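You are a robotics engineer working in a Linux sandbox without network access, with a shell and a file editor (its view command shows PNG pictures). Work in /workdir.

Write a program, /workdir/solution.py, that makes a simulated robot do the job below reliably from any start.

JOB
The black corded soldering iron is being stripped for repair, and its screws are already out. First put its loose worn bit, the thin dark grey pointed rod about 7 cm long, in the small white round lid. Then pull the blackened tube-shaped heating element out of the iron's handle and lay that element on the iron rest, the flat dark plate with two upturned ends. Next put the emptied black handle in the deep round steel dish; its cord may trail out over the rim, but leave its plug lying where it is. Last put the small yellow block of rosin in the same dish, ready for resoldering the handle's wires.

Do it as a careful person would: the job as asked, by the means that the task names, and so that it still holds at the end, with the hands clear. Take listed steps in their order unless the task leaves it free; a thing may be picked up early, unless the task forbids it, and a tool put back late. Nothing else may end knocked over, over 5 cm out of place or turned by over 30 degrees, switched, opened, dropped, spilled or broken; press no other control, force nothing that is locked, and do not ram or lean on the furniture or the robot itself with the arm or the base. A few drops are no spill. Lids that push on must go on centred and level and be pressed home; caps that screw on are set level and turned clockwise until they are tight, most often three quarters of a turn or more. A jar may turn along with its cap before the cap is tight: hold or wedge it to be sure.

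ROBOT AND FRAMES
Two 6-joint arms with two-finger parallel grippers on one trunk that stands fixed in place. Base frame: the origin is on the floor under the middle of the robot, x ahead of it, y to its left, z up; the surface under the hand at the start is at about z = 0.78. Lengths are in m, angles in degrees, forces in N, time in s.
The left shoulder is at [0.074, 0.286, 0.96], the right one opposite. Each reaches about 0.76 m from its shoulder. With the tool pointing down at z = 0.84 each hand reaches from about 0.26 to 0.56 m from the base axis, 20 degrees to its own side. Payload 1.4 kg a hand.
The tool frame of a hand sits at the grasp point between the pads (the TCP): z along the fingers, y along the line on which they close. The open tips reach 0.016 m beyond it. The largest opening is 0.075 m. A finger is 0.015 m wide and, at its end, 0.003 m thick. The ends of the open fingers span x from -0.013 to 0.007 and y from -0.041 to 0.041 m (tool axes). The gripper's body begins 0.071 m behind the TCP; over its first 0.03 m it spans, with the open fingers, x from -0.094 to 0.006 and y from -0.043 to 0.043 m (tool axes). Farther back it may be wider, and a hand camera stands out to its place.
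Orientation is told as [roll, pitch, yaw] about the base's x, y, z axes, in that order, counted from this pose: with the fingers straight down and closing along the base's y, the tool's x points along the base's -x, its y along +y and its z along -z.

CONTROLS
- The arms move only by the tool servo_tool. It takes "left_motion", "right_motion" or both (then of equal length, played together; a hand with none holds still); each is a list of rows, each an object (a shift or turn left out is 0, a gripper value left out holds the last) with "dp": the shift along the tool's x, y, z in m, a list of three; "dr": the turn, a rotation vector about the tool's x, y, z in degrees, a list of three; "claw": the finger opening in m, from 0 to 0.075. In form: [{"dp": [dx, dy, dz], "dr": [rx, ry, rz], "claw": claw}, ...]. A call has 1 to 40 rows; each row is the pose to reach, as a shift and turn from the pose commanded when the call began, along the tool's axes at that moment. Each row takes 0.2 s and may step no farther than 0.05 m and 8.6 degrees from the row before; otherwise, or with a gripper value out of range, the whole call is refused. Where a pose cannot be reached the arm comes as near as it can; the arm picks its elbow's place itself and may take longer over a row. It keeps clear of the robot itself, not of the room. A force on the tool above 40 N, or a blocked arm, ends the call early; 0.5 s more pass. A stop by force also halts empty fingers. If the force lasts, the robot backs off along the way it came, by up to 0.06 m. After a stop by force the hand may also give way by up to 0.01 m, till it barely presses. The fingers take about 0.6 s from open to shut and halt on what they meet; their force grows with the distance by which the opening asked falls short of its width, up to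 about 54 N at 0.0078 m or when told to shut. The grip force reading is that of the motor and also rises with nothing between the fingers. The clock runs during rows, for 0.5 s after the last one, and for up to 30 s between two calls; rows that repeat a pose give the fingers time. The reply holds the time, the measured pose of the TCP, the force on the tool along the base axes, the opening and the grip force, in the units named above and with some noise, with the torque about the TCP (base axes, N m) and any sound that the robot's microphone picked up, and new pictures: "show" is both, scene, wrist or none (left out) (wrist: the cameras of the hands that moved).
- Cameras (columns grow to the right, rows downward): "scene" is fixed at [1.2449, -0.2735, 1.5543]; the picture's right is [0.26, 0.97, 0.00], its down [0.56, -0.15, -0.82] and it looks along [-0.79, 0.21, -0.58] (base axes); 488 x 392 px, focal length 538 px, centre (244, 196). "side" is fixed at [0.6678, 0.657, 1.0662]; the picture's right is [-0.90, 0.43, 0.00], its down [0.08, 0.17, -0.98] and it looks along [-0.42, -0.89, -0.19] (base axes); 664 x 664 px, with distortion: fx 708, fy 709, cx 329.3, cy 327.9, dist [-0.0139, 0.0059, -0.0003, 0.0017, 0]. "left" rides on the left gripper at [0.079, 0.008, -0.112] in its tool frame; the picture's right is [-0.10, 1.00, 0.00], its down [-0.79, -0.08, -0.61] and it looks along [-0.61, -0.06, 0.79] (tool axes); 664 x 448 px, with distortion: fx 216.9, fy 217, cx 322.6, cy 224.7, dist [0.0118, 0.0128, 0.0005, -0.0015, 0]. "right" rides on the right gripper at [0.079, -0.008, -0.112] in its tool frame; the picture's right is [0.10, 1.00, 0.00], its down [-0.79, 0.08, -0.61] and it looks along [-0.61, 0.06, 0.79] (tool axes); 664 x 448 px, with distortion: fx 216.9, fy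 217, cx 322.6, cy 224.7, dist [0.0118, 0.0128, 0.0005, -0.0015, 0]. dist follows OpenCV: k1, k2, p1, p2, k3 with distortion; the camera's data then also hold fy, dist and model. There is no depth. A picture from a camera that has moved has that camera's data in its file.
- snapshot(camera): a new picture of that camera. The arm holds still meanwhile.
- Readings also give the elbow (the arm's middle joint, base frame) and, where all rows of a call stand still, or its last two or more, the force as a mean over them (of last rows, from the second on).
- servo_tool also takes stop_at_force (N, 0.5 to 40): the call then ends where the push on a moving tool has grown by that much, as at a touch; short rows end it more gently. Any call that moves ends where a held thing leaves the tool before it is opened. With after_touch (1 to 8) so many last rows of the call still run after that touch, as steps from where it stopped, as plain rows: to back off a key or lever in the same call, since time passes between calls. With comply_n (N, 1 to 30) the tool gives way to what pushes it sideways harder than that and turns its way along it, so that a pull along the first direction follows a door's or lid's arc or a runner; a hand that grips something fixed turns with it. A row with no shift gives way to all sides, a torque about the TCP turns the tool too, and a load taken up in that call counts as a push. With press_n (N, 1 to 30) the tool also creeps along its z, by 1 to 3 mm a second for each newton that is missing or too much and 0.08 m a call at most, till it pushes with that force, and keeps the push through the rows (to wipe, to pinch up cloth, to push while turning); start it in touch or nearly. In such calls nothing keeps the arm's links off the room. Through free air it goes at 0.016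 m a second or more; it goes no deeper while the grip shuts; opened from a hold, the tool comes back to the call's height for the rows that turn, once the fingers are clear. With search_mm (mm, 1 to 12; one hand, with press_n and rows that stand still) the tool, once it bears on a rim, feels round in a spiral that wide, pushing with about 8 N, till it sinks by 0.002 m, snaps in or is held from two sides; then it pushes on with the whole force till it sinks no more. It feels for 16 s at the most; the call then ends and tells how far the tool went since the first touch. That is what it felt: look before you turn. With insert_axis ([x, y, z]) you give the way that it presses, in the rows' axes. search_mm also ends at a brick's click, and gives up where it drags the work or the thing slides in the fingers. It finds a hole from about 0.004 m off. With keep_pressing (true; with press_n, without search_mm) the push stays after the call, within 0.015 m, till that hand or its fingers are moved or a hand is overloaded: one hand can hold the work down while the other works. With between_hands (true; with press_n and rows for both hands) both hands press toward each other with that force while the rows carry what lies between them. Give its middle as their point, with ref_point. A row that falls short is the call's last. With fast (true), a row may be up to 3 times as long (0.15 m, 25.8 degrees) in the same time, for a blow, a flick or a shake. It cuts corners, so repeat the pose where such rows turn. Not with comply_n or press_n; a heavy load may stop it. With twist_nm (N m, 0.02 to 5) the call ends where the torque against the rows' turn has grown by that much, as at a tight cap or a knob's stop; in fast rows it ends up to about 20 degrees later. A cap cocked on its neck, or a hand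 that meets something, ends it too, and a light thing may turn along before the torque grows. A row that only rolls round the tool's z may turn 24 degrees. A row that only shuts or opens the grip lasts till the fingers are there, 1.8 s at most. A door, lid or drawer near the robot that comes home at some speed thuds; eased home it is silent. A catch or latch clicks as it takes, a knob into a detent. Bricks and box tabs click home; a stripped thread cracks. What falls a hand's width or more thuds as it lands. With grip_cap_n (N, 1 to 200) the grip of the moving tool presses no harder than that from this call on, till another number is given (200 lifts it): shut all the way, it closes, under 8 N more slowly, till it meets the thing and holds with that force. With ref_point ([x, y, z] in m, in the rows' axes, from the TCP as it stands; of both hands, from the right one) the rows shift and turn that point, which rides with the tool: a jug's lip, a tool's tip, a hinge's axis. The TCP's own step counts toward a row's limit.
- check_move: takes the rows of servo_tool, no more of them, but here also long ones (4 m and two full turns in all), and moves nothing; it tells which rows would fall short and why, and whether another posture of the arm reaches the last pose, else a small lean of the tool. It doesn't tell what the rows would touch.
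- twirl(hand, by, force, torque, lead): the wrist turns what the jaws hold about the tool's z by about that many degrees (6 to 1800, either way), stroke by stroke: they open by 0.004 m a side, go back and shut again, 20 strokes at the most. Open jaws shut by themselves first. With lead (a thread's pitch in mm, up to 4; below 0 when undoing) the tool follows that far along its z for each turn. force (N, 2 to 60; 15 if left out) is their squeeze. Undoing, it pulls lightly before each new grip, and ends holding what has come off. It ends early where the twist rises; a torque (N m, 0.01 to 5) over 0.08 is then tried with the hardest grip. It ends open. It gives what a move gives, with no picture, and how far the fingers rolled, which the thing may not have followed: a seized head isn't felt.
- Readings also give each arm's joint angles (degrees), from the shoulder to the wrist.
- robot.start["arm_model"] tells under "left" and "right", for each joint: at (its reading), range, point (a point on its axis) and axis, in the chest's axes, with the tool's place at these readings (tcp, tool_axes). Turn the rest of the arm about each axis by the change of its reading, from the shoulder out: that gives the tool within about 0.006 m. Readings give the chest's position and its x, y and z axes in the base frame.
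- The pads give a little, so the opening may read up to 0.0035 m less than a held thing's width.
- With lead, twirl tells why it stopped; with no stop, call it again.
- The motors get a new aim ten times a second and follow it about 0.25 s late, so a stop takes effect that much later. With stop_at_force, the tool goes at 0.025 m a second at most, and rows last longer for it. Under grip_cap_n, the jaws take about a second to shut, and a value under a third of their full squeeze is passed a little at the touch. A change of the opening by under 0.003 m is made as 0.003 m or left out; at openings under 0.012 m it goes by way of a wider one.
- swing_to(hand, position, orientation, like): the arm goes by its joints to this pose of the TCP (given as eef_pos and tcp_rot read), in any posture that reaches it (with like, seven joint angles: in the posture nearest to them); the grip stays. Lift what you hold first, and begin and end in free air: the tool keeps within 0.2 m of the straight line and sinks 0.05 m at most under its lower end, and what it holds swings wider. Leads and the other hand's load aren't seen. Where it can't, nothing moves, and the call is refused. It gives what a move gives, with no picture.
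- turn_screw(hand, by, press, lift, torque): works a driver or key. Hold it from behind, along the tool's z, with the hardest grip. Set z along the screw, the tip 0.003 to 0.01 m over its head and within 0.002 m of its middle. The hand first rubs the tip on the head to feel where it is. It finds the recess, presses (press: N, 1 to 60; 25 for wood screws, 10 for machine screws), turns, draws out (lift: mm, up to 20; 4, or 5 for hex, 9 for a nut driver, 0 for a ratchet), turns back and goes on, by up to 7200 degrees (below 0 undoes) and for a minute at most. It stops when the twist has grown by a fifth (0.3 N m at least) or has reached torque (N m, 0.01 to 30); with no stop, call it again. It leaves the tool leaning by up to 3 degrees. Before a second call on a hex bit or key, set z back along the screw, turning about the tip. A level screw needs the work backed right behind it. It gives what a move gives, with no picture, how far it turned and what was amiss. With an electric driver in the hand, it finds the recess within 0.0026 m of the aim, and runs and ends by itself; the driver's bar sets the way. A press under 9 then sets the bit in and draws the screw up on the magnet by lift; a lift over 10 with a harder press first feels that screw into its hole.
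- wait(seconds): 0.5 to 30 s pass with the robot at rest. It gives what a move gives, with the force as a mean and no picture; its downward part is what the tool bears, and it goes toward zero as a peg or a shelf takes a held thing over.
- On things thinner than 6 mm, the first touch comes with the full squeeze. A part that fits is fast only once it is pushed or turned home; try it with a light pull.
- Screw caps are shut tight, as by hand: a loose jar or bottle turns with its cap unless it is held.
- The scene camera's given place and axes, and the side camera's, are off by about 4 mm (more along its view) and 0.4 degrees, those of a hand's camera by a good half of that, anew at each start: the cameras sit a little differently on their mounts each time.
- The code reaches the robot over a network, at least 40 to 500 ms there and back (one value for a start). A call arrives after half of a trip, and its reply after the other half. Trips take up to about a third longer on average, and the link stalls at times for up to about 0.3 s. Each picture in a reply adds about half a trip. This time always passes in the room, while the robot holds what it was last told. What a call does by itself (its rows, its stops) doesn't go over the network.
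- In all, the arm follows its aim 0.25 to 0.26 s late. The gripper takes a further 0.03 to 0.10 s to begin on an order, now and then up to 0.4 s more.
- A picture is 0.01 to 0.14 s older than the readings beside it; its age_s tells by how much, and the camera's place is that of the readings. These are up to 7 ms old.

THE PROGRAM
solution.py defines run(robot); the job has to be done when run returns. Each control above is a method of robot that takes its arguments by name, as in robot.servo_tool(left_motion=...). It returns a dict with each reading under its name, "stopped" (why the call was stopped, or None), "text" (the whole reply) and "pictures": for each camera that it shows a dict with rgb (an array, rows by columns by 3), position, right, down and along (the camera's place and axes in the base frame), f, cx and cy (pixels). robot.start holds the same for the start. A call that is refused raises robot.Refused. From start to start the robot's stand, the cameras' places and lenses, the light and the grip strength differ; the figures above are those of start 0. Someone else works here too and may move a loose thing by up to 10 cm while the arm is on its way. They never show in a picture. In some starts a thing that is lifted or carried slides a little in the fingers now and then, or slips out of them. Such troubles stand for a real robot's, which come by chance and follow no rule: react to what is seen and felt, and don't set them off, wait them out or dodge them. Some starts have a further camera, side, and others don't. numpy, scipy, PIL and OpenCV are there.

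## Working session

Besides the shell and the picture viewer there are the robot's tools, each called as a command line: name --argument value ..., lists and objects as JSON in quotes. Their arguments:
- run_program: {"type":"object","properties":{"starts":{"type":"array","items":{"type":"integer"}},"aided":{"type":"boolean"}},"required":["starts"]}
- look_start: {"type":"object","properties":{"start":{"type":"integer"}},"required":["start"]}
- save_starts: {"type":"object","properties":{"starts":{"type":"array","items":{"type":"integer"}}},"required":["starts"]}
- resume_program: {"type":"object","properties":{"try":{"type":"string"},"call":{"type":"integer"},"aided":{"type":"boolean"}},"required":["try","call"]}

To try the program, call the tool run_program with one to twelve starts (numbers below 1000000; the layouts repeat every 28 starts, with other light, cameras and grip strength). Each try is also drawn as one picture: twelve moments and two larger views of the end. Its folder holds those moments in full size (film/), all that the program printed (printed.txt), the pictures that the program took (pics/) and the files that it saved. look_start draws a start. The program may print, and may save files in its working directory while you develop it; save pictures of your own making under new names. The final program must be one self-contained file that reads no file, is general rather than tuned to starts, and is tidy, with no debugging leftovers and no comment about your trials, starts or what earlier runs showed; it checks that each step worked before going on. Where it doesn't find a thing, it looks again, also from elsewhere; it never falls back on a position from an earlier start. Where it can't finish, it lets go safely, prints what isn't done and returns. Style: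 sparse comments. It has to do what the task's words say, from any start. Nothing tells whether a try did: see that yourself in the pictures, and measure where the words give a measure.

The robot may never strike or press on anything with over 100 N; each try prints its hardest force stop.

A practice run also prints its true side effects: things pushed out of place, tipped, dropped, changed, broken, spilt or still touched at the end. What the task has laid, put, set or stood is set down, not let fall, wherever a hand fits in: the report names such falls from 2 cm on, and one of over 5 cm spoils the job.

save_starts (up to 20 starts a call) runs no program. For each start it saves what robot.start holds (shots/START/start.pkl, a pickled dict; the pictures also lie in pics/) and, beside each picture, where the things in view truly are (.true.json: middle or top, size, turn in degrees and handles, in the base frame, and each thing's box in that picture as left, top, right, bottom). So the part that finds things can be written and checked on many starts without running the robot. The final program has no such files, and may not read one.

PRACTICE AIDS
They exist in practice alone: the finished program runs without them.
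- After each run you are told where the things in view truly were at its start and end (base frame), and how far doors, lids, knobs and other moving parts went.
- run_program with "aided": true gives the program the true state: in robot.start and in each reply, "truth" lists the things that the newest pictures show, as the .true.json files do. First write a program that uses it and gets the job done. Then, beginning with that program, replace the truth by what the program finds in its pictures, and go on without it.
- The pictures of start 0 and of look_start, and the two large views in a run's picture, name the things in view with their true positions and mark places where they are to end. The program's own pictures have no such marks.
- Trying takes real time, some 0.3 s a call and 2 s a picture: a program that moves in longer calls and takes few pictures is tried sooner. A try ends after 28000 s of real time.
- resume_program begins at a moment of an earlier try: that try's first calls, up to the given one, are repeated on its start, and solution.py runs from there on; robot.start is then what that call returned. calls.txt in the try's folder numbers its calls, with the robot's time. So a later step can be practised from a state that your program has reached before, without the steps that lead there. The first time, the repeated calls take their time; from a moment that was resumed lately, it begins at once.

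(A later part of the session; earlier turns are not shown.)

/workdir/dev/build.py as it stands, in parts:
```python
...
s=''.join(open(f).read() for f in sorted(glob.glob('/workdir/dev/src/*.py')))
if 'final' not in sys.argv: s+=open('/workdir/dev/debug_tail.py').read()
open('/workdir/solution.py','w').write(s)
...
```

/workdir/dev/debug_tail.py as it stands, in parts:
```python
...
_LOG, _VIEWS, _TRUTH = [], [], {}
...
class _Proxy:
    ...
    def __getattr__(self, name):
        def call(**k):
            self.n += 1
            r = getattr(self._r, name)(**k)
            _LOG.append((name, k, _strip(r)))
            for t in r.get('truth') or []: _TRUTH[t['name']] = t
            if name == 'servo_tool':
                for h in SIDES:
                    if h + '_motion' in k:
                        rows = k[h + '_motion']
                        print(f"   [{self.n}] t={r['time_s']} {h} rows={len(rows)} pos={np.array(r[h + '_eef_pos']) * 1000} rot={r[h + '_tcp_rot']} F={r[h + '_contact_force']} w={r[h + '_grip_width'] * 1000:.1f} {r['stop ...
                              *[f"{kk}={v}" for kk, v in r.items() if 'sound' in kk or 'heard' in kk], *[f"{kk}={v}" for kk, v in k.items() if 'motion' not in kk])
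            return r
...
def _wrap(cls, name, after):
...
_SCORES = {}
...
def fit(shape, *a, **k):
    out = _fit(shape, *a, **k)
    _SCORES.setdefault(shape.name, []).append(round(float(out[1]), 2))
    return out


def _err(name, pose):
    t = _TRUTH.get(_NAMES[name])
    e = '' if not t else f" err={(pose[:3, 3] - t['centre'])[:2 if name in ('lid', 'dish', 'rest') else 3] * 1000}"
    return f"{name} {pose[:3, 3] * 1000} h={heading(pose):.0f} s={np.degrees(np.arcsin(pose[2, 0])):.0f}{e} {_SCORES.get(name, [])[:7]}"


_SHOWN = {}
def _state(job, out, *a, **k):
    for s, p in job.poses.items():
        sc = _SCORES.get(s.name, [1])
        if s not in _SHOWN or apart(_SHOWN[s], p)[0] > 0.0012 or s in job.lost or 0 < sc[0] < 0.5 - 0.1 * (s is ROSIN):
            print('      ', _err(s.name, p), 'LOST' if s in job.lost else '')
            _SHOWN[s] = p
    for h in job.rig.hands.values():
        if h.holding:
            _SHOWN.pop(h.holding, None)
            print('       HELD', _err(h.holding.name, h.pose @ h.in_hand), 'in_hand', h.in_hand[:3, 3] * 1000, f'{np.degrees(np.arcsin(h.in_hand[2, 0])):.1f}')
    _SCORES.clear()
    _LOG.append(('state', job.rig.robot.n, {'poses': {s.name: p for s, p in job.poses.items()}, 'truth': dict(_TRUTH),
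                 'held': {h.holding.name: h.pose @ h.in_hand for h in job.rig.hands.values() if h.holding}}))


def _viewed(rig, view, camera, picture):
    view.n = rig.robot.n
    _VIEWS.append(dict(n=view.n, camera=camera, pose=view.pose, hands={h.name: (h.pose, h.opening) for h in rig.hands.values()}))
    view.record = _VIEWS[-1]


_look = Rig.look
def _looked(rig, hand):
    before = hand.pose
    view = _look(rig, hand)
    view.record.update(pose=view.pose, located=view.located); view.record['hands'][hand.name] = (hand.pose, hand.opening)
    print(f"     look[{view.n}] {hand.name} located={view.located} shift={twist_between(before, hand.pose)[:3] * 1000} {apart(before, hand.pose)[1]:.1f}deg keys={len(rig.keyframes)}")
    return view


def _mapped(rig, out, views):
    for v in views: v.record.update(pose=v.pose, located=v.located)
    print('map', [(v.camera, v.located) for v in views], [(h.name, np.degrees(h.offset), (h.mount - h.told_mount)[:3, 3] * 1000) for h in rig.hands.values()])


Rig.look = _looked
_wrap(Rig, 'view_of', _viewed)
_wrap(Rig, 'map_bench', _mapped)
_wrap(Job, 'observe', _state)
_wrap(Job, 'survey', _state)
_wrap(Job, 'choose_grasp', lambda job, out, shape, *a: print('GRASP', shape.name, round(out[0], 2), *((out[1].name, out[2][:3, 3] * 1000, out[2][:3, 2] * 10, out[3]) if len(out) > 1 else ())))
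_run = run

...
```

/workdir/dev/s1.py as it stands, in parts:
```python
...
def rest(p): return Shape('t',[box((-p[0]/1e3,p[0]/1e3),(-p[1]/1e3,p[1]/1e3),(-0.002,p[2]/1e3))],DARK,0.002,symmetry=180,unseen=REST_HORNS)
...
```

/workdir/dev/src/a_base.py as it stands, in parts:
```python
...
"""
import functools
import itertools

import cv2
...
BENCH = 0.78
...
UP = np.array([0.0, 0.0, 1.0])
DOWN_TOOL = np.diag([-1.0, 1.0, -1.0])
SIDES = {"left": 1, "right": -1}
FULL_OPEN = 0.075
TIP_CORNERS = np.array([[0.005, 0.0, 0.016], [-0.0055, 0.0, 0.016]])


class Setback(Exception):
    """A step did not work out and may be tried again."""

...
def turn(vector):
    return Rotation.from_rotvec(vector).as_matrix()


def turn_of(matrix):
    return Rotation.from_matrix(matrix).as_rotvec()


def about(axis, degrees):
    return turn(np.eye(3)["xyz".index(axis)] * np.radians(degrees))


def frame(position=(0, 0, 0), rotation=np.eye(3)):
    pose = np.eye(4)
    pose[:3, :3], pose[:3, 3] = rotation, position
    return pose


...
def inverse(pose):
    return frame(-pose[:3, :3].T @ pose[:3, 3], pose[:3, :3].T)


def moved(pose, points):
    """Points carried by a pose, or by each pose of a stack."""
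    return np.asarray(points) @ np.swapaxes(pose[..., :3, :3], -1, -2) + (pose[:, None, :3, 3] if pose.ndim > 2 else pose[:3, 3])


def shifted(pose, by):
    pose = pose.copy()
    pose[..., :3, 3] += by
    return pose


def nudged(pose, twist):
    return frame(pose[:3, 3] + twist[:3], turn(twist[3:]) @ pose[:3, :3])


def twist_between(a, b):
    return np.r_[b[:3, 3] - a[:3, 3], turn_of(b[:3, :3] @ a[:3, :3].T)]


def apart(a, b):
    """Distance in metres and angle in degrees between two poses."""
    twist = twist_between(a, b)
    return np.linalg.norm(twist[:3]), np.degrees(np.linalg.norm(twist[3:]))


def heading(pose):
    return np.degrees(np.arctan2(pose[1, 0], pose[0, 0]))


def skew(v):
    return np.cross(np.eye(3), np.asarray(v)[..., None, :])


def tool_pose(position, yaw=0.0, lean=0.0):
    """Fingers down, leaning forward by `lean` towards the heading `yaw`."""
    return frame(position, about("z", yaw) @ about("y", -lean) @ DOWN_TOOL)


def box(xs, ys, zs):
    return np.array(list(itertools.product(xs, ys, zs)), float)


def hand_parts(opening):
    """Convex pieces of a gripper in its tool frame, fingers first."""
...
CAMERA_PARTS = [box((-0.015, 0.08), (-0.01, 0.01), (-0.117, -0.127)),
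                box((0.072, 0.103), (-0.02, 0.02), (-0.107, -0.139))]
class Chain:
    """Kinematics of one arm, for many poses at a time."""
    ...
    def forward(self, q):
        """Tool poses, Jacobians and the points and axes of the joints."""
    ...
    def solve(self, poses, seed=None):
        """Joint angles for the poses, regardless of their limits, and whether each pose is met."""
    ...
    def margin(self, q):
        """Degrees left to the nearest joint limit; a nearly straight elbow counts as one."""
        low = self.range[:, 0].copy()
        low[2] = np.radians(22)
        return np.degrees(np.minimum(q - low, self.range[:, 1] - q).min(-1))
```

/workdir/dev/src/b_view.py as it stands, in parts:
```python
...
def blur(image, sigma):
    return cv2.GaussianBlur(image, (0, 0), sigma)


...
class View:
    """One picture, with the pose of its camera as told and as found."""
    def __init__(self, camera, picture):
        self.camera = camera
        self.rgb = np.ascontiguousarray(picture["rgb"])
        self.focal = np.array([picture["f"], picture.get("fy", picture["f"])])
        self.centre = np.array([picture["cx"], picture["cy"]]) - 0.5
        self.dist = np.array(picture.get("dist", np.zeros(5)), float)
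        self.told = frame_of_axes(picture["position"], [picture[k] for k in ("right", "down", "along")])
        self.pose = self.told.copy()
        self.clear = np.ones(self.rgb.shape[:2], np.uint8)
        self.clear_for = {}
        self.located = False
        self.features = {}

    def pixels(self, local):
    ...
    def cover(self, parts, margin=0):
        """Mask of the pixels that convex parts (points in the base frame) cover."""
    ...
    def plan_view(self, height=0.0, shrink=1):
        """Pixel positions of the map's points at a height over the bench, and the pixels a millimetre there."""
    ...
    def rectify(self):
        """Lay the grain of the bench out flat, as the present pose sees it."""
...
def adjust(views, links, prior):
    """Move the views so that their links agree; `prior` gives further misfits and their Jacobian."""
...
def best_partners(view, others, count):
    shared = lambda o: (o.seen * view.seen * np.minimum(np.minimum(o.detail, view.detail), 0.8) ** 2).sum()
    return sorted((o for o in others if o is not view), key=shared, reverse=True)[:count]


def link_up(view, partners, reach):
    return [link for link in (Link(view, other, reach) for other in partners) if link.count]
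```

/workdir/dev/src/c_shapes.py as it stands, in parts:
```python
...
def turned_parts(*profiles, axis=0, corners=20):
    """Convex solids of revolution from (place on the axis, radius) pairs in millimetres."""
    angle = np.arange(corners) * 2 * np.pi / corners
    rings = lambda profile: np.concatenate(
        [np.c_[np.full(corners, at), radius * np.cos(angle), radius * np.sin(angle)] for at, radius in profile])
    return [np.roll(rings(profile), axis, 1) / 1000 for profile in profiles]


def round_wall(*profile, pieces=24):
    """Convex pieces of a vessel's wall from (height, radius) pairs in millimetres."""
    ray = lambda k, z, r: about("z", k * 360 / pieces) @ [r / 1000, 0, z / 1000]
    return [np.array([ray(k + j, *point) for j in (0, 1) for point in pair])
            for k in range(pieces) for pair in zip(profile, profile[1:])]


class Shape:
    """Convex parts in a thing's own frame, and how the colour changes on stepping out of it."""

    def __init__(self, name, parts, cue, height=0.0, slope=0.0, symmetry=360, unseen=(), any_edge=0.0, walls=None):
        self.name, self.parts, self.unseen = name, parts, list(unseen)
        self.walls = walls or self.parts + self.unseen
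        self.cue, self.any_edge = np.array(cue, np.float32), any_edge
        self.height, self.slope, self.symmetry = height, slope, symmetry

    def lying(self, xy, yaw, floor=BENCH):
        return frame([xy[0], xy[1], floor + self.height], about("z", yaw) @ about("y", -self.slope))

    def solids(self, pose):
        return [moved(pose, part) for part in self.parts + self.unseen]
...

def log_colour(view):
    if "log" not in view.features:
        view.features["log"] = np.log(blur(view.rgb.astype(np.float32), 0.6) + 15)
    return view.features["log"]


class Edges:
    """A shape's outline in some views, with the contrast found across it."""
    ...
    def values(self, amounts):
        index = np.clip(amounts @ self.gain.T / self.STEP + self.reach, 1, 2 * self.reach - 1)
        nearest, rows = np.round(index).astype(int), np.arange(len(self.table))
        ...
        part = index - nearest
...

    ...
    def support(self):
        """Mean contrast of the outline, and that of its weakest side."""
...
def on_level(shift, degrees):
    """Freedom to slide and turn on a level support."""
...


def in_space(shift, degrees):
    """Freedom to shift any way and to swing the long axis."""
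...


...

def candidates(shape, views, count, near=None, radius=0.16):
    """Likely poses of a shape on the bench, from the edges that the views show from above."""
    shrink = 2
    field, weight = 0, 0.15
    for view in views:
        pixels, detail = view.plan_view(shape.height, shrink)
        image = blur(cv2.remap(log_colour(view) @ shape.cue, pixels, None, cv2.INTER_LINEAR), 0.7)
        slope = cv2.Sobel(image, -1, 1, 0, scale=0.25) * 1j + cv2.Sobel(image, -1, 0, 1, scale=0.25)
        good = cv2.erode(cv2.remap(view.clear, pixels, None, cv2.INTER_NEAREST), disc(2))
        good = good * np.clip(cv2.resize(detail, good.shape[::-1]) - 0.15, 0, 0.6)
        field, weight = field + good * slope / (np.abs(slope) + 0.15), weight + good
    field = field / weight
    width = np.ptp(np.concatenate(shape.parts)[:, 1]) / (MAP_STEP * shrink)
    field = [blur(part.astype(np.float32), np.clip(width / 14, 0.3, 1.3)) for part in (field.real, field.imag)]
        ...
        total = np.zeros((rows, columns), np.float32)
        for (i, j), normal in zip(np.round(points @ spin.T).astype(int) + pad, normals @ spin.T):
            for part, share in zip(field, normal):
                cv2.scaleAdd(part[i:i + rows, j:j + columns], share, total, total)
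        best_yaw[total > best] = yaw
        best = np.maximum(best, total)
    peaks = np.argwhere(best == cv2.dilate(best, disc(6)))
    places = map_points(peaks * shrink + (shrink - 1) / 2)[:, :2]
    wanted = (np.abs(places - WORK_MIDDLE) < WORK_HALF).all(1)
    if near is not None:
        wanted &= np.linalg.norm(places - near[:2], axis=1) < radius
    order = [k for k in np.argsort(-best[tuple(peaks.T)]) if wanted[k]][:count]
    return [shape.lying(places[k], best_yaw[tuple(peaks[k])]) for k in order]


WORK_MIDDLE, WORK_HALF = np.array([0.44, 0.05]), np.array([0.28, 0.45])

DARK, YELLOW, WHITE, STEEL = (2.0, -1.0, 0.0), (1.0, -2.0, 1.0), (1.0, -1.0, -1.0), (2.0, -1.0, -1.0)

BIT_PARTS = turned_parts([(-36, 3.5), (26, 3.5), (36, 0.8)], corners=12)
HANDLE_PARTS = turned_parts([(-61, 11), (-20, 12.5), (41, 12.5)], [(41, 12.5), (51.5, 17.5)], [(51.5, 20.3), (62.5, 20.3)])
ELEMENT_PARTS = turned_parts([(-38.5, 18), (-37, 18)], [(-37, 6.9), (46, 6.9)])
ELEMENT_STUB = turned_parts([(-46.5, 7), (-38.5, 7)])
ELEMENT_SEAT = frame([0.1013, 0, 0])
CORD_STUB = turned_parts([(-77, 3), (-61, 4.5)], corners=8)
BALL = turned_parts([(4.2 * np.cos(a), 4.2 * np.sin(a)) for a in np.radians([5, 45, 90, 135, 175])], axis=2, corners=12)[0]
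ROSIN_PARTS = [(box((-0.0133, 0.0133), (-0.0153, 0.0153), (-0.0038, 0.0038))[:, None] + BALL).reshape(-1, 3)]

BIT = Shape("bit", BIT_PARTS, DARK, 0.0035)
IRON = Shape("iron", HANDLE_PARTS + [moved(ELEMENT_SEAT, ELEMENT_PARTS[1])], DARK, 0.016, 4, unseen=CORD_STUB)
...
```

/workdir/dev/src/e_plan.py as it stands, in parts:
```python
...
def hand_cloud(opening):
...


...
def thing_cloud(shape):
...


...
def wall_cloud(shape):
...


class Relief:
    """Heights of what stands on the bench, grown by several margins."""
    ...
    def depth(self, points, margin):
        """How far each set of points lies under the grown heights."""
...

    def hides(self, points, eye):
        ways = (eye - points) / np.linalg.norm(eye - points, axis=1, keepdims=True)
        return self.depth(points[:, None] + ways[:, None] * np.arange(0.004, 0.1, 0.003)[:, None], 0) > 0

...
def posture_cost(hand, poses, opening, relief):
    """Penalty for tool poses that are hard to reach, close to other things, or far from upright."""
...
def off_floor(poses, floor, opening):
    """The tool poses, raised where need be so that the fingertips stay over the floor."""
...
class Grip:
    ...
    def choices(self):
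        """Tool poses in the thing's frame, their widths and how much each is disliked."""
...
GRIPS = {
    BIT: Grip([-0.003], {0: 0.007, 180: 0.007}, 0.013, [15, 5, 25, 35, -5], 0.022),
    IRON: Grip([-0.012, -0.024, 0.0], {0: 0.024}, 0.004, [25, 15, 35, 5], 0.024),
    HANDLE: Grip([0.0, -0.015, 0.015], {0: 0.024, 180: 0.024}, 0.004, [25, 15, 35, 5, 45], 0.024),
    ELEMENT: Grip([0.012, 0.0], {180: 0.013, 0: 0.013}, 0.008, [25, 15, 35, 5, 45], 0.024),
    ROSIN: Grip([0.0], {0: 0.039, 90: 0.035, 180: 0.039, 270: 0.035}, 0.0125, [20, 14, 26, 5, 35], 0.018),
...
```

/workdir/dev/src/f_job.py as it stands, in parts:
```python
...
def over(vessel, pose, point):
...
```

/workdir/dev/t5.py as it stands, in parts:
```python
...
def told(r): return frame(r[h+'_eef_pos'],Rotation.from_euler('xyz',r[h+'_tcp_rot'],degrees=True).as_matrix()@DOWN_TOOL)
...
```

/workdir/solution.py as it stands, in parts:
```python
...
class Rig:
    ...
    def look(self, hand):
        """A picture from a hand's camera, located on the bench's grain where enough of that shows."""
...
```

```bash
cd /workdir; cp -r dev/src dev/src_old; python3 - <<'E'
import re
def sub(path, old, new, count=1):
    s=open(path).read(); assert old in s, (path, old); open(path,'w').write(s.replace(old,new,count))

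# ---- views
p='dev/src/b_view.py'
sub(p,"""        self.camera = camera
        self.rgb""","""        self.camera, self.picture = camera, picture
        self.rgb""")
sub(p,"""        self.located = False
        self.features = {}
""","""        self.located, self.joints = False, None

    @functools.cached_property
    def log_colour(self):
        return np.log(blur(self.rgb.astype(np.float32), 0.6) + 15)
""")

# ---- shapes
p='dev/src/c_shapes.py'
sub(p,'''def log_colour(view):
    if "log" not in view.features:
        view.features["log"] = np.log(blur(view.rgb.astype(np.float32), 0.6) + 15)
    return view.features["log"]


''','')
sub(p,"log_colour(view)","view.log_colour",9)
sub(p,'''    def __init__(self, name, parts, cue, height=0.0, slope=0.0, symmetry=360, unseen=(), any_edge=0.0, walls=None):
        self.name, self.parts, self.unseen = name, parts, list(unseen)
''','''    def __init__(self, name, parts, cue, sure, height=0.0, slope=0.0, symmetry=360, unseen=(), any_edge=0.0, walls=None):
        self.name, self.parts, self.unseen, self.sure = name, parts, list(unseen), sure
''')
sub(p,'''    def lying(self, xy, yaw, floor=BENCH):
        return frame([xy[0], xy[1], floor + self.height], about("z", yaw) @ about("y", -self.slope))

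''','')
sub(p,'''def candidates(shape, views, count, near=None, radius=0.16):
    """Likely poses of a shape on the bench, from the edges that the views show from above."""''',
'''def candidates(shape, views, height, near, radius, count):
    """Likely places and headings of a shape at a height, from the edges that the views show from above."""''')
sub(p,"view.plan_view(shape.height, shrink)","view.plan_view(height, shrink)")
sub(p,'''    wanted = (np.abs(places - WORK_MIDDLE) < WORK_HALF).all(1)
    if near is not None:
        wanted &= np.linalg.norm(places - near[:2], axis=1) < radius
''','''    wanted = (np.abs(places - WORK_MIDDLE) < WORK_HALF).all(1) & (np.linalg.norm(places - near[:2], axis=1) < radius)
''')
sub(p,"[shape.lying(places[k], best_yaw[tuple(peaks[k])]) for k in order]","[(places[k], best_yaw[tuple(peaks[k])]) for k in order]")
sub(p,"(1.0, -2.0, 1.0)","(0.5, -3.0, 2.5)")
s=open(p).read(); i=s.index('BIT = Shape("bit"')
s=s[:i]+'''CORD_DROOP = [np.r_[box((-0.075,), (-0.01, 0.01), (0.003,)), box((-0.13,), (-0.045, 0.045), (-0.02, -0.01))]]
REST_HORNS = [np.r_[box((x - 0.005, x + 0.005), (0, side * 0.016), (0,)),
                    box((x - 0.005, x + 0.005), (side * 0.029, side * 0.032), (0.034,))]
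              for x in (-0.058, 0.058) for side in (1, -1)]
TIP_PARTS = [np.array([[x, side * (37.8 + y), z] for x, z, thick in
                       ((5, 16, 2.5), (-5.7, 16, 2.5), (6.5, -16, 7.9), (-31.5, -16, 4)) for y in (0, thick)]) / 1000
             for side in (1, -1)]

BIT = Shape("bit", BIT_PARTS, DARK, 0.55, 0.0035)
IRON = Shape("iron", HANDLE_PARTS + [moved(ELEMENT_SEAT, ELEMENT_PARTS[1])], DARK, 0.48, 0.016, 4, unseen=CORD_STUB)
HANDLE = Shape("handle", HANDLE_PARTS, DARK, 0.43, 0.016, 4, unseen=CORD_STUB, walls=HANDLE_PARTS + CORD_STUB + CORD_DROOP)
ELEMENT = Shape("element", ELEMENT_PARTS, DARK, 0.45, 0.0135, -7.5, unseen=ELEMENT_STUB, any_edge=0.3)
ROSIN = Shape("rosin", ROSIN_PARTS, YELLOW, 0.4, 0.008, symmetry=180)
LID = Shape("lid", turned_parts([(-10, 37), (-0.7, 43.3)], axis=2, corners=40), WHITE, 0.44, 0.01, symmetry=1,
            walls=round_wall((-6.5, 38), (0, 42)))
DISH = Shape("dish", turned_parts([(-1, 75.4)], axis=2, corners=48), STEEL, 0.46, 0.042, symmetry=1, any_edge=0.5,
             walls=round_wall((-28, 63), (0, 73), (0, 75)))
REST = Shape("rest", [box((-0.075, 0.075), (-0.035, 0.035), (-0.002, 0))], DARK, 0.48, 0.002, symmetry=180,
             unseen=REST_HORNS, walls=REST_HORNS)
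FINGERTIPS = Shape("fingertips", TIP_PARTS, (0.6, 0.4, 0.0), 0.4,
                   unseen=[box((-0.06, 0.012), (side * 0.03, side * 0.07), (-0.014, -0.06)) for side in (1, -1)])
'''
s=s.replace(""".reshape(-1, 3)]

CORD_DROOP""",""".reshape(-1, 3)]
CORD_DROOP""")
open(p,'w').write(s)
E
cat > dev/src/d_rig.py <<'E'


# ---------------------------------------------------------------- the robot

def eased(steps):
    count = int(np.ceil(1.5 * steps + 1e-6))
    t = np.arange(1, count + 1) / count
    return t * t * (3 - 2 * t)


class Hand:
    """An arm's readings, and the error in them that its camera has shown."""

    def __init__(self, name, start):
        self.name, self.side = name, SIDES[name]
        self.chain = Chain(start["arm_model"][name], start)
        self.read(start)
        self.mount = inverse(self.told) @ View(name, start["pictures"][name]).told
        self.offset, self.rest, self.sightings = np.zeros(6), np.zeros(6), []
        self.aim, self.aim_known = self.told.copy(), True
        self.friction, self.sag = np.radians([0.2, 0.7, 0.45, 0.45, 0.25, 0.25]), np.zeros(6)
        self.holding = self.in_hand = None

    def read(self, reply):
        get = lambda key: reply[f"{self.name}_{key}"]
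        self.told = frame(get("eef_pos"), Rotation.from_euler("xyz", get("tcp_rot"), degrees=True).as_matrix() @ DOWN_TOOL)
        self.q = self.chain.solve(self.told, np.radians(get("joint angles"))[Chain.JOINTS])[0][0]
        self.opening = get("grip_width")

    def true_poses(self, q):
        return [nudged(pose, self.rest) for pose in self.chain.forward(q + self.offset)[0]]

    @property
    def pose(self):
        return self.true_poses(self.q)[0]

    @property
    def load(self):
        return self.pose @ self.in_hand

    @property
    def empty(self):
        return self.opening < 0.0025

    @property
    def lag(self):
        return self.chain.solve(self.aim, self.q)[0][0] - self.q

    def joints_for(self, poses, seed=None):
        """Joint readings at which the tool truly is at these poses, and the room left to the limits."""
        poses = np.array(poses).reshape(-1, 4, 4)
        poses[:, :3, 3] -= self.rest[:3]
        poses[:, :3, :3] = turn(-self.rest[3:]) @ poses[:, :3, :3]
        q, met = self.chain.solve(poses, seed)
        return q - self.offset, np.where(met, self.chain.margin(q - self.offset), -90)

    def way_through(self, poses, seed):
        q, room = self.joints_for(poses, seed)
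        if room.min() < min(0, self.chain.margin(self.q)) - 3:
            raise Setback(f"the {self.name} arm cannot reach its goal")
        return q

    def learn(self, view):
        """Take the error of the readings from a located picture: joint offsets, and what they leave over."""
        (told,), (jacobian,), _, _ = self.chain.forward(view.joints)
        true, weight = view.pose @ inverse(self.mount), np.array([1, 1, 1, 0.2, 0.2, 0.2])
        self.sightings.append((jacobian * weight[:, None], twist_between(told, true) * weight))
        gains, errors = (np.concatenate(column) for column in zip(*self.sightings))
        self.offset = np.linalg.solve(gains.T @ gains + 0.002 * np.eye(6), gains.T @ errors)
        self.rest = twist_between(self.chain.forward(view.joints + self.offset)[0][0], true)

    def aims_for(self, path, keep_load):
        """Joint commands that lead the readings along a path in spite of the joints' friction."""
        lead = self.lag - self.sag
        band = 0.6 * self.friction if keep_load else self.friction
        low, high = (np.minimum(-band, lead), np.maximum(band, lead)) if keep_load else (-band, band)
        aims = [self.q + self.lag]
        for before, q in zip(np.r_[[self.q], path], path):
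            lead = np.clip(lead + 3 * (q - before), low, high)
            aims.append(q + lead + self.sag)
        return np.array(aims), lead

    def learn_friction(self, lead):
        """Set the friction and sag by how far the arm trails at the end of a free move."""
        if not self.aim_known:
            self.aim, self.aim_known = self.chain.forward(self.q + self.sag + lead)[0][0], True
        error = np.clip(self.lag - self.sag - lead, -0.012, 0.012)
        self.friction = np.clip(self.friction + 0.2 * error * lead / self.friction, 0.001, 0.04)
        self.sag += 0.3 * error

    def paced(self, q, stride):
        """Poses along a path of joint angles, cut anew into rows that ease in and out."""
        poses = self.chain.forward(q)[0]
        sizes = np.c_[np.array([apart(a, b) for a, b in zip(poses, poses[1:])]) / [stride, 5.0],
                      np.abs(np.diff(q[:, :3], axis=0)) / (2 * stride + 0.01)]
        done = np.r_[0, np.cumsum(sizes.max(1) + 1e-6)]
        return self.chain.forward(np.stack([np.interp(eased(done[-1]) * done[-1], done, joint) for joint in q.T], 1))[0]

    def cloud(self):
        """Points of the gripper and of what it holds, in the tool's frame."""
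        own = hand_cloud(round(self.opening, 3))
        return np.r_[own, moved(self.in_hand, thing_cloud(self.holding))] if self.holding else own

    def solids(self, with_camera):
        """Convex pieces of the gripper and the arm where they are now."""
        parts = [moved(self.pose, part) for part in hand_parts(self.opening) + CAMERA_PARTS * with_camera]
        _, _, points, axes = self.chain.forward(self.q + self.offset)
        joints = [points[0, 0] - 0.04 * UP, *points[0, 1:4], points[0, 5]]
        ball = box((-1, 1), (-1, 1), (-1, 1)) * 0.036
        parts += [np.r_[a + ball, b + ball] for a, b in zip(joints, joints[1:])]
        outward = axes[0, 4] * np.sign(axes[0, 4] @ (points[0, 4] - points[0, 5]))
        return parts + [np.r_[points[0, 4] + 0.8 * ball, points[0, 4] + 0.04 * outward + 0.8 * ball]]


class Rig:
    """Moves the hands by their true poses and takes located pictures."""

    def __init__(self, robot):
        self.robot = robot
        self.hands = {name: Hand(name, robot.start) for name in SIDES}
        self.fixed, self.keyframes, self.heard = {}, [], ""

    def other(self, hand):
        return next(h for h in self.hands.values() if h is not hand)

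    def servo(self, paths, claw=None, show="none"):
        """Command poses, a path for each hand."""
        rows = {f"{hand.name}_motion": [
            {"dp": step[:3, 3].tolist(), "dr": np.degrees(turn_of(step[:3, :3])).tolist(),
             **({} if claw is None else {"claw": float(claw)})} for step in inverse(hand.aim) @ path]
            for hand, path in paths.items()}
        reply = self.robot.servo_tool(**rows, show=show)
        self.heard += reply.get("heard") or ""
        for hand in self.hands.values():
            hand.read(reply)
        for hand, path in paths.items():
            hand.aim = path[-1]
            if reply["stopped"]:
                hand.aim, hand.aim_known = hand.told.copy(), False
        for hand in self.hands.values():
            if hand.holding and hand.empty:
                raise Setback(f"the {hand.holding.name} slipped out of the {hand.name} hand")
        if reply["stopped"]:
            raise Setback(f"a move was stopped: {reply['stopped']}")
        return reply

    def play(self, joints, stride, keep_load=False, claw=None):
        """Run through joint readings, a path for each hand; gives the lead that each command ends with."""
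        aims = {hand: hand.aims_for(q, keep_load) for hand, q in joints.items()}
        paths = {hand: hand.paced(q, stride) for hand, (q, _) in aims.items()}
        count = max(map(len, paths.values()))
        for first in range(0, count, 40):
            index = np.arange(first, min(first + 40, count))
            self.servo({hand: path[np.minimum(index, len(path) - 1)] for hand, path in paths.items()}, claw)
        return {hand: lead for hand, (_, lead) in aims.items()}

    def sweep(self, joints, stride=0.03, claw=None):
        """A move through free air."""
        for hand, lead in self.play(joints, stride, claw=claw).items():
            hand.learn_friction(lead)

    def slide(self, hand, goal, stride=0.01, keep_load=False):
        start = hand.pose
        line = [nudged(start, share * twist_between(start, goal)) for share in np.arange(1, 9) / 8]
        self.play({hand: hand.way_through(line, hand.q)}, stride, keep_load)

    def close_in(self, hand, goal, exactly=False):
        """Line up over a goal, then go straight to it."""
        above = shifted(goal, max(hand.pose[2, 3] - goal[2, 3], 0) * UP)
        for pose in (above, goal):
            if differ(hand.pose, pose, 0.004, 4):
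                self.slide(hand, pose)
        for _ in range(2):
            if exactly and differ(hand.pose, goal, 0.0014, 1.2):
                self.slide(hand, goal, keep_load=True)

    def travel(self, hand, goal, relief, claw=None):
        """Go to a pose, rising only as far as the things on the way ask for."""
        start, shares = hand.pose, np.linspace(0, 1, 41)[:, None]
        end = hand.way_through(goal, None)
        even = hand.q + shares * (end - hand.q)
        poses = np.array(hand.true_poses(even))
        poses[:, :3, 3] = start[:3, 3] + shares * (goal[:3, 3] - start[:3, 3])
        lifts = relief.sunk(moved(poses, hand.cloud())) + 0.014
        lifts = uniform_filter1d(maximum_filter1d(np.maximum(lifts, 0) * differ(start, goal, 0.015, 6), 7), 5)
        way = hand.way_through(shifted(poses, lifts[:, None] * UP), even)
        self.sweep({hand: np.r_[way, end]}, 0.022 if hand.holding else 0.03, claw)

    def grip(self, hand, opening):
        """Move the fingers, with the arm's command eased back to where the arm is."""
        lag = hand.sag + np.clip(hand.lag - hand.sag, -0.4 * hand.friction, 0.4 * hand.friction)
        if np.abs(hand.lag - lag).max() > 0.012:
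            self.servo({hand: hand.paced(np.array([hand.q + hand.lag, hand.q + lag]), 0.015)})
        self.servo({hand: hand.chain.forward([hand.q + lag] * 3)[0]}, opening)

    def view_of(self, camera, picture):
        view = View(camera, picture)
        if camera in self.hands:
            view.pose, view.joints = self.hands[camera].pose @ self.hands[camera].mount, self.hands[camera].q
        elif camera in self.fixed:
            view.pose = self.fixed[camera].pose.copy()
        view.clear = 1 - view.cover([s for h in self.hands.values() for s in h.solids(h.name != camera)], 5)
        loaded = [hand for hand in self.hands.values() if hand.holding]
        view.clear_for = {hand.holding: view.clear for hand in loaded}
        view.clear = view.clear & (1 - view.cover([s for h in loaded for s in h.holding.solids(h.load)], 4))
        return view

    def wrist_views(self, hands):
        pictures = self.servo({hand: np.array([hand.aim] * 2) for hand in hands}, show="wrist")["pictures"]
        return [self.view_of(hand.name, pictures[hand.name]) for hand in hands]

    def fixed_views(self):
        return [self.view_of(camera, self.robot.snapshot(camera=camera)["pictures"][camera]) for camera in self.fixed]

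    def locate(self, view):
        """Place a hand camera's picture on the bench's grain, where enough of that shows."""
        expected = view.pose.copy()
        weights = np.diag([100.0] * 3 + [30.0] * 3)
        prior = lambda _: (weights @ twist_between(expected, view.pose), weights)
        for reach in (20, 5):
            view.rectify()
            links = link_up(view, best_partners(view, self.keyframes, 3), reach)
            adjust([view], links, prior)
        if not links or differ(expected, view.pose, 0.03, 8):
            view.pose = expected
            return view
        view.located = True
        view.rectify()
        self.hands[view.camera].learn(view)
        known = np.max([k.seen * k.detail for k in self.keyframes], 0)
        if sum(link.count for link in links) > 150 and (view.seen * view.detail > 1.6 * known + 0.1).sum() > 150:
            self.keyframes.append(view)
        return view

    def survey_prior(self, views):
        misfit, jacobian = np.zeros((len(views), 6)), np.zeros((6 * len(views),) * 2)
        for k, view in enumerate(views):
            gain = np.eye(6)
            if view.camera in self.hands:
                hand = self.hands[view.camera]
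                tool = view.pose @ inverse(hand.mount)
                error = twist_between(hand.chain.forward(view.joints)[0][0], tool)
                gain[:3, 3:] = -skew(tool[:3, 3] - view.pose[:3, 3])
                weights = np.diag([1 / 0.005] * 3 + [1 / 0.08] * 3)
            else:
                error = twist_between(view.told, view.pose)
                weights = np.eye(6) / 0.005
                weights[:3, :3] = np.diag([1 / 0.003, 1 / 0.003, 1 / 0.007]) @ view.told[:3, :3].T
            misfit[k] = weights @ error
            jacobian[6 * k:6 * k + 6, 6 * k:6 * k + 6] = weights @ gain
        return misfit.ravel(), jacobian

    def map_bench(self, views):
        """Set the cameras' mounts by the open fingertips, then locate all the views together."""
        for hand in self.hands.values():
            own = [View(hand.name, view.picture) for view in views if view.camera == hand.name]
            for view in own:
                view.pose = hand.mount
            tips, score = fit(FINGERTIPS, frame(), own, in_space(0.006, 0), scales=(1, 0.6, 0.3, 0.1))
            if score > FINGERTIPS.sure:
                hand.mount = inverse(tips) @ hand.mount
        for reach in (55, 16, 4):
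            for view in views:
                view.rectify()
            pairs = {frozenset((v, o)): (v, o) for v in views for o in best_partners(v, views, 3)}
            links = [link for a, b in pairs.values() for link in link_up(a, [b], reach)]
            adjust(views, links, self.survey_prior)
        for view in views:
            view.rectify()
            view.located = any(view in (link.a, link.b) for link in links)
            if view.camera not in self.hands:
                self.fixed[view.camera] = view
            elif view.located:
                self.hands[view.camera].learn(view)
        self.keyframes = [view for view in views if view.located]
E
python3 - <<'E'
def sub(path, old, new, count=1):
    s=open(path).read(); assert old in s, (path, old); open(path,'w').write(s.replace(old,new,count))
sub('/workdir/dev/src/a_base.py','''def heading(pose):''','''def differ(a, b, distance, degrees):
    return bool((np.array(apart(a, b)) > (distance, degrees)).any())


def flat_gap(a, b):
    return np.linalg.norm(a[..., :2, 3] - b[..., :2, 3], axis=-1)


def heading(pose):''')
p='/workdir/dev/src/e_plan.py'
sub(p,'''    def hides(self''','''    def sunk(self, points):
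        """How far each set of points has to rise to be over the bench and well clear of the things on it."""
        return np.maximum(self.depth(points, 6), BENCH - points[..., 2].min(-1))

    def hides(self''')
sub(p,"[15, 5, 25, 35, -5], 0.022","[10, 18, 2, 28, 38], 0.022")
E
cat > dev/src/f_scene.py <<'E'


# ---------------------------------------------------------------- where things are

HOME = {BIT: LID, ELEMENT: REST, HANDLE: DISH, ROSIN: DISH}
FLOORS = {LID: 0.0035, REST: 0.002, DISH: 0.014, None: 0.0}
STANCES = {(HANDLE, DISH): (0.025, -5.5)}


def lying(shape, vessel, xy, yaw):
    """The pose in which a thing rests in a vessel, or on the bench."""
    height, slope = STANCES.get((shape, vessel), (shape.height, shape.slope))
    return frame([xy[0], xy[1], BENCH + FLOORS[vessel] + height], about("z", yaw) @ about("y", -slope))


def within(vessel, pose, points):
    size = np.abs(np.concatenate(vessel.parts)).max(0)[:2]
    local = moved(inverse(pose), np.atleast_2d(points))[:, :2] / size
    return np.linalg.norm(local, ord=2 if vessel.symmetry == 1 else np.inf, axis=1).max() < 1


class Scene:
    """The poses of the things that are not in a hand, kept up to date from the pictures."""

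    def __init__(self, views):
        self.poses, self.support, self.unsure = {}, {}, set()
        self.first_views = views
        for shape in (DISH, LID, REST, IRON, ROSIN, BIT):
            self.search(shape, views)
        self.first_poses = np.array(list(self.poses.values())).reshape(-1, 4, 4)

    def sure(self, shape):
        return shape in self.poses and shape not in self.unsure

    def relief(self, without=None, also=()):
        return Relief([moved(pose, wall_cloud(s)) for s, pose in self.poses.items() if s is not without] + list(also))

    def vessel_at(self, xy):
        return next((v for v in FLOORS if v in self.poses and within(v, self.poses[v], [*xy[:2], BENCH])), None)

    def floor_at(self, pose):
        return BENCH + FLOORS[self.vessel_at(pose[:3, 3])]

    def resting(self, shape, xy, yaw):
        return lying(shape, None if shape in FLOORS else self.vessel_at(xy), xy, yaw)

    def expect(self, shape, pose):
        """Note where a thing that has left a hand should have come to rest."""
        self.poses[shape], self.support[shape] = self.resting(shape, pose[:2, 3], heading(pose)), []
        self.unsure.add(shape)

    def at_home(self, shape):
        vessel, pose = HOME[shape], self.poses[shape]
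        low = pose[2, 3] < lying(shape, vessel, pose[:2, 3], 0)[2, 3] + 0.008
        return low and within(vessel, self.poses[vessel], moved(pose, np.concatenate(shape.parts)))

    def look_alike(self, shape, pose, score):
        """Whether a find away from the job's things looked much the same in the first views."""
        if shape not in self.poses or flat_gap(self.first_poses, pose).min(initial=1) < 0.12:
            return False
        return fit(shape, pose, self.first_views, on_level(0.003, 3), scales=(1,))[1] > score - 0.15

    def best_find(self, shape, views, relief, near, radius):
        spots = candidates(shape, views, shape.height, near, radius, 6)
        if HOME.get(shape) is DISH and DISH in self.poses:
            height = lying(shape, DISH, near, 0)[2, 3] - BENCH
            spots += candidates(shape, views, height, self.poses[DISH][:3, 3], 0.06, 3)
        freedom = on_level(0.008, 8 * (shape.symmetry > 1))
        finds = [fit(shape, self.resting(shape, *spot), views, freedom, relief) for spot in spots]
        finds = [find for find in finds if find[1] > 0.25 and not self.look_alike(shape, *find)]
        if finds and shape.slope:
            pose = max(finds, key=SCORE)[0]
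            finds.append(fit(shape, self.resting(shape, pose[:2, 3], heading(pose) + 180), views, freedom, relief))
        return max(finds, key=SCORE, default=(None, 0.0))

    def search(self, shape, views):
        pose, score = self.best_find(shape, views, self.relief(shape), WORK_MIDDLE, 1.0)
        if score > shape.sure:
            self.note(shape, pose, views)

    def track(self, shape, views):
        before, relief = self.poses[shape], self.relief(shape)
        freedom = on_level(0.006, 5 * (shape.symmetry > 1))
        pose, score = fit(shape, before, views, freedom, relief)
        if score == 0:
            return
        if differ(before, pose, 0.004, 4):
            pose, score = fit(shape, pose, views, freedom, relief)
        if score < shape.sure:
            stayed = 0.08 * (not differ(before, pose, 0.006, 8))
            pose, score = max((pose, score + stayed), self.best_find(shape, views, relief, before[:3, 3], 0.15), key=SCORE)
        if score < shape.sure:
            self.unsure.add(shape)
            return
        if not differ(before, pose, 0.003, 3):
            views = [view for view in self.support[shape] if view.located][-3:] + views
            pose, _ = fit(shape, pose, views, freedom, relief, scales=(0.4, 0.15))
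        self.note(shape, pose, views)

    def note(self, shape, pose, views):
        self.poses[shape], self.support[shape] = pose, list(views)
        self.unsure.discard(shape)

    def homes(self, shape):
        """Poses in which a thing would lie in its place, and how much each is disliked."""
        vessel = HOME[shape]
        centre = self.poses[vessel][:3, 3]
        if shape is ROSIN:
            poses = np.array([lying(shape, vessel, centre + about("z", way) @ [radius, 0, 0], way + yaw)
                              for way in range(0, 360, 6) for radius in (0.028, 0.032, 0.036, 0.04)
                              for yaw in (0, 90, 180, 270)])
            costs = self.relief(shape).cost(moved(poses, thing_cloud(shape)))
            best = np.argsort(costs)[:120]
            return poses[best], costs[best] - costs.min()
        if shape is HANDLE:
            # The cord's spring swings the handle round unless it leaves the dish towards the robot.
            yaws = np.arange(-15, 76, 15)
            poses = [lying(shape, vessel, centre, yaw) @ frame([-0.004, 0, 0]) for yaw in yaws]
            return rolled(poses, ((yaws - 15) / 30) ** 2)
        yaws = np.arange(0, 360, 15) if shape is BIT else heading(self.poses[vessel]) + np.array([0, 180])
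        return rolled([lying(shape, vessel, centre, yaw) for yaw in yaws], np.zeros(len(yaws)))

    def free_spots(self, shape, load):
        """Poses on the open bench between the job's things, and how much each is disliked."""
        spots = [a + share * (b - a) for a, b in itertools.combinations(self.first_poses[:, :2, 3], 2)
                 for share in (0.1, 0.3, 0.5, 0.7, 0.9)]
        poses = np.array([lying(shape, None, spot, heading(load) + yaw) for spot in spots
                          for yaw in (0, -30, 30, -60, 60) if not self.vessel_at(spot)])
        points = moved(poses, thing_cloud(shape))
        points[..., 2] = BENCH
        costs = 2 * self.relief().cost(points) + 8 * flat_gap(poses, load)
        best = np.argsort(costs)[:30]
        return (poses[best], costs[best]) if shape is ROSIN else rolled(poses[best], costs[best])


def rolled(poses, costs):
    """Each pose of a round thing, also rolled about its own axis."""
    rolls = [frame(rotation=about("x", roll)) for roll in (0, -12, 12, -24, 24)]
    return np.array([pose @ roll for pose in poses for roll in rolls]), np.repeat(costs, len(rolls))
E
rm dev/src/f_job.py
cat > dev/src/g_job.py <<'E'


# ---------------------------------------------------------------- the job

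LOOKOUTS = [(0.30, 0.13, 0.95), (0.40, 0.14, 0.93), (0.36, 0.30, 0.95)]
PARKED = (0.29, 0.32, 0.98)
HOVER = 0.045
TRIES_A_STEP = 7
STEPS = {BIT: "the worn bit is not in the lid", ELEMENT: "the heating element is not on the rest",
         HANDLE: "the handle is not in the dish", ROSIN: "the rosin is not in the dish"}


def centred(in_hand):
    """The pose of a thing in the tool's frame once the pads have laid it square between them."""
    axis = np.abs(in_hand[1, :3]).argmax()
    facing = in_hand[:3, axis] * np.sign(in_hand[1, axis])
    return frame(in_hand[:3, 3] * [1, 0, 1], turn(np.cross(facing, [0, 1, 0])) @ in_hand[:3, :3])


class Job:
    def __init__(self, robot):
        self.rig = Rig(robot)
        self.hands = self.left, self.right = self.rig.hands["left"], self.rig.hands["right"]
        self.scene = Scene([])
        self.done, self.set_down, self.missing = set(), set(), set()
        self.stripped = False

    # ---- seeing

    def survey(self):
        rig = self.rig
        views = [rig.view_of(camera, picture) for camera, picture in rig.robot.start["pictures"].items()]
        for x, y, z in LOOKOUTS:
            goals = {hand: hand.joints_for(tool_pose([x, hand.side * y, z]))[0][0] for hand in self.hands}
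            rig.sweep({hand: np.linspace(hand.q, q, 12) for hand, q in goals.items()})
            views += rig.wrist_views(self.hands)
        rig.map_bench(views)
        self.scene = Scene(list(rig.keyframes) or views)

    def observe(self, *hands):
        views = [self.rig.locate(view) for view in self.rig.wrist_views(hands)] + self.rig.fixed_views()
        for shape in list(self.scene.poses):
            self.scene.track(shape, views)
        self.missing &= self.scene.unsure
        for hand in hands:
            if hand.holding:
                self.refit_load(hand, views)
        return views

    def refit_load(self, hand, views):
        x, y, z = hand.pose[:3, :3].T
        freedom = lambda _: [np.r_[0.01 * x, 0, 0, 0], np.r_[0.008 * z, 0, 0, 0], np.r_[0, 0, 0, 0.17 * y], np.r_[0.002 * y, 0, 0, 0]]
        relief = self.scene.relief()
        pose, score = max((fit(hand.holding, hand.load, views, freedom, relief, scales)
                           for scales in ((1, 0.4, 0.15), (2.2, 1, 0.4, 0.15))), key=SCORE)
        if score > hand.holding.sure - 0.08:
            hand.in_hand = centred(inverse(hand.pose) @ pose)

    def find(self, shape):
        """Look from further places for a thing that is not where it was thought to be."""
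        scene, views = self.scene, []
        if shape in scene.poses and shape not in self.missing:
            return
        spots = [tool_pose([x, side * y, z]) for x, y, z in LOOKOUTS for side in SIDES.values()]
        if shape in scene.poses:
            last = scene.poses[shape]
            spots = [tool_pose(last[:3, 3] + [-0.01, 0, 0.11], yaw, 20) for yaw in (0, -50, 50)] \
                + sorted(spots, key=lambda spot: flat_gap(spot, last))
        for spot in spots:
            costs = {hand: posture_cost(hand, spot[None], FULL_OPEN, scene.relief())[0] for hand in self.hands}
            hand = min(costs, key=lambda h: costs[h] + 3 * bool(h.holding) - 4 * h.side * spot[1, 3])
            if costs[hand] > 10:
                continue
            if hand.holding:
                self.put(hand)
            self.make_room(hand, spot)
            self.go(hand, spot, FULL_OPEN)
            views = [view for view in views if view.located][-3:] + self.observe(hand)
            if not scene.sure(shape):
                scene.search(shape, views)
            if scene.sure(shape):
                self.missing.discard(shape)
                return
        raise Setback(f"the {shape.name} is nowhere to be seen")

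    def check(self, shape):
        self.done.discard(shape)
        for thing in (HOME[shape], shape):
            self.missing |= {thing} & self.scene.unsure
            self.find(thing)
        if not self.scene.at_home(shape):
            raise Setback(STEPS[shape])
        self.done.add(shape)

    # ---- planning

    def best_target(self, hand, in_hand, width, targets, relief):
        """The best of some poses for a thing that is held so, and its cost."""
        poses, costs = targets
        tools = off_floor(poses @ inverse(in_hand), self.scene.floor_at(poses[0]), width)
        costs = costs + posture_cost(hand, tools, width + 0.008, relief) + 3 * (tools[:, 2, 0] + 0.42) ** 2
        if hand.holding:
            costs += 0.15 * np.linalg.norm(turn_of(tools[:, :3, :3] @ hand.pose[:3, :3].T), axis=1)
        return poses[costs.argmin()], costs.min()

    def choose_grasp(self, shape, hands, then):
        """The cost, hand, grasp and width that suit both the thing where it lies and what `then` rates."""
        grip, pose, relief = GRIPS[shape], self.scene.poses[shape], self.scene.relief(shape)
        grasps, widths, dislikes = grip.choices()
        options = []
        for hand, width in itertools.product(hands, set(widths)):
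            index = np.flatnonzero(widths == width)
            tools = off_floor(pose @ grasps[index], self.scene.floor_at(pose) - 0.0005, width + grip.slack)
            costs = dislikes[index] + posture_cost(hand, tools, width + grip.slack, relief)
            options += [(cost, hand, inverse(pose) @ tool, width) for cost, tool in zip(costs, tools)]
        best = (np.inf, None, None, None)
        for cost, hand, grasp, width in sorted(options, key=COST)[:40]:
            if cost < best[0]:
                best = min(best, (cost + then(hand, inverse(grasp), width), hand, grasp, width), key=COST)
        return best

    def plan_pull(self, hand, in_hand, width):
        """The cost, the tool pose for holding the iron out, and the other hand's grasp on its element."""
        scene, helper, relief = self.scene, self.rig.other(hand), self.scene.relief(IRON)
        middle = frame(scene.first_poses[:, :3, 3].mean(0))
        irons = np.array([frame([x, y, BENCH + 0.06], about("z", yaw * helper.side)) for x in np.arange(0.28, 0.47, 0.03)
                          for y in np.arange(-0.12, 0.13, 0.04) for yaw in (70, 85, 100)])
        tools, recoil = irons @ inverse(in_hand), 0.08 * irons[:, :3, 0]
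        costs = relief.cost(moved(irons, thing_cloud(IRON))) + 6 * flat_gap(irons @ ELEMENT_SEAT, middle)
        costs += posture_cost(hand, tools, width, relief) + posture_cost(hand, shifted(tools, -recoil), width, relief) / 2
        if ROSIN in scene.poses:
            costs += 20 * np.maximum(0.13 - flat_gap(irons @ frame([-0.1, 0, 0]), scene.poses[ROSIN]), 0)
        best = np.argsort(costs)[:30]
        irons, tools, recoil, costs = irons[best], tools[best], recoil[best], costs[best]
        own = cKDTree(moved(inverse(in_hand), hand_cloud(round(width, 3))))
        grasps, (thickness, *_), dislikes = GRIPS[ELEMENT].choices()
        opening, options = thickness + GRIPS[ELEMENT].slack, []
        for grasp, dislike in zip(ELEMENT_SEAT @ grasps, dislikes):
            if grasp[0, 0] > 0 and own.query(moved(grasp, hand_cloud(opening)))[0].min() > 0.025:
                total = costs + dislike + posture_cost(helper, irons @ grasp, opening, relief)
                total += posture_cost(helper, shifted(irons @ grasp, recoil), opening, relief) / 2
                total += self.best_target(helper, inverse(grasp) @ ELEMENT_SEAT, thickness, scene.homes(ELEMENT), relief)[1]
                options.append((total.min(), tools[total.argmin()], grasp))
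        return min(options, key=COST, default=(np.inf, None, None))

    # ---- moving

    def go(self, hand, goal, claw=None):
        other = self.rig.other(hand)
        in_the_way = [moved(other.pose, other.cloud())] if other.holding and other.holding is not IRON else []
        self.rig.travel(hand, goal, self.scene.relief(also=in_the_way), claw)

    def park(self, hand):
        x, y, z = PARKED
        goal = tool_pose([x, hand.side * y, z])
        if differ(hand.pose, goal, 0.03, 15):
            self.go(hand, goal)

    def make_room(self, hand, goal):
        other = self.rig.other(hand)
        if other.holding and flat_gap(other.load, goal) < 0.22:
            self.put(other)
        if not other.holding:
            self.park(other)

    def approach(self, hand, goal, heights, watched):
        """Come down on a goal in stages, looking before each; false if a watched thing has moved."""
        scene, top = self.scene, hand.pose[2, 3]
        planned = {shape: scene.poses[shape] for shape in watched}
        for stage, height in enumerate(heights):
            self.observe(hand)
            if stage == 0 and watched and watched[0] in scene.unsure:
                self.missing.add(watched[0])
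                raise Setback(f"the {watched[0].name} is not where it was")
            if any(differ(pose, scene.poses[shape], 0.007, 8) for shape, pose in planned.items()):
                self.rig.close_in(hand, shifted(hand.pose, (top - hand.pose[2, 3]) * UP))
                return False
            self.rig.close_in(hand, shifted(goal(), height * UP), exactly=stage >= 1)
        return True

    def pick(self, shape, hands, then):
        scene = self.scene
        for _ in range(5):
            cost, hand, grasp, width = self.choose_grasp(shape, [h for h in hands if not h.holding], then)
            if hand is None:
                raise Setback(f"no grasp suits the {shape.name}")
            goal = lambda: scene.poses[shape] @ grasp
            self.make_room(hand, goal())
            self.go(hand, shifted(goal(), HOVER * UP), width + GRIPS[shape].slack)
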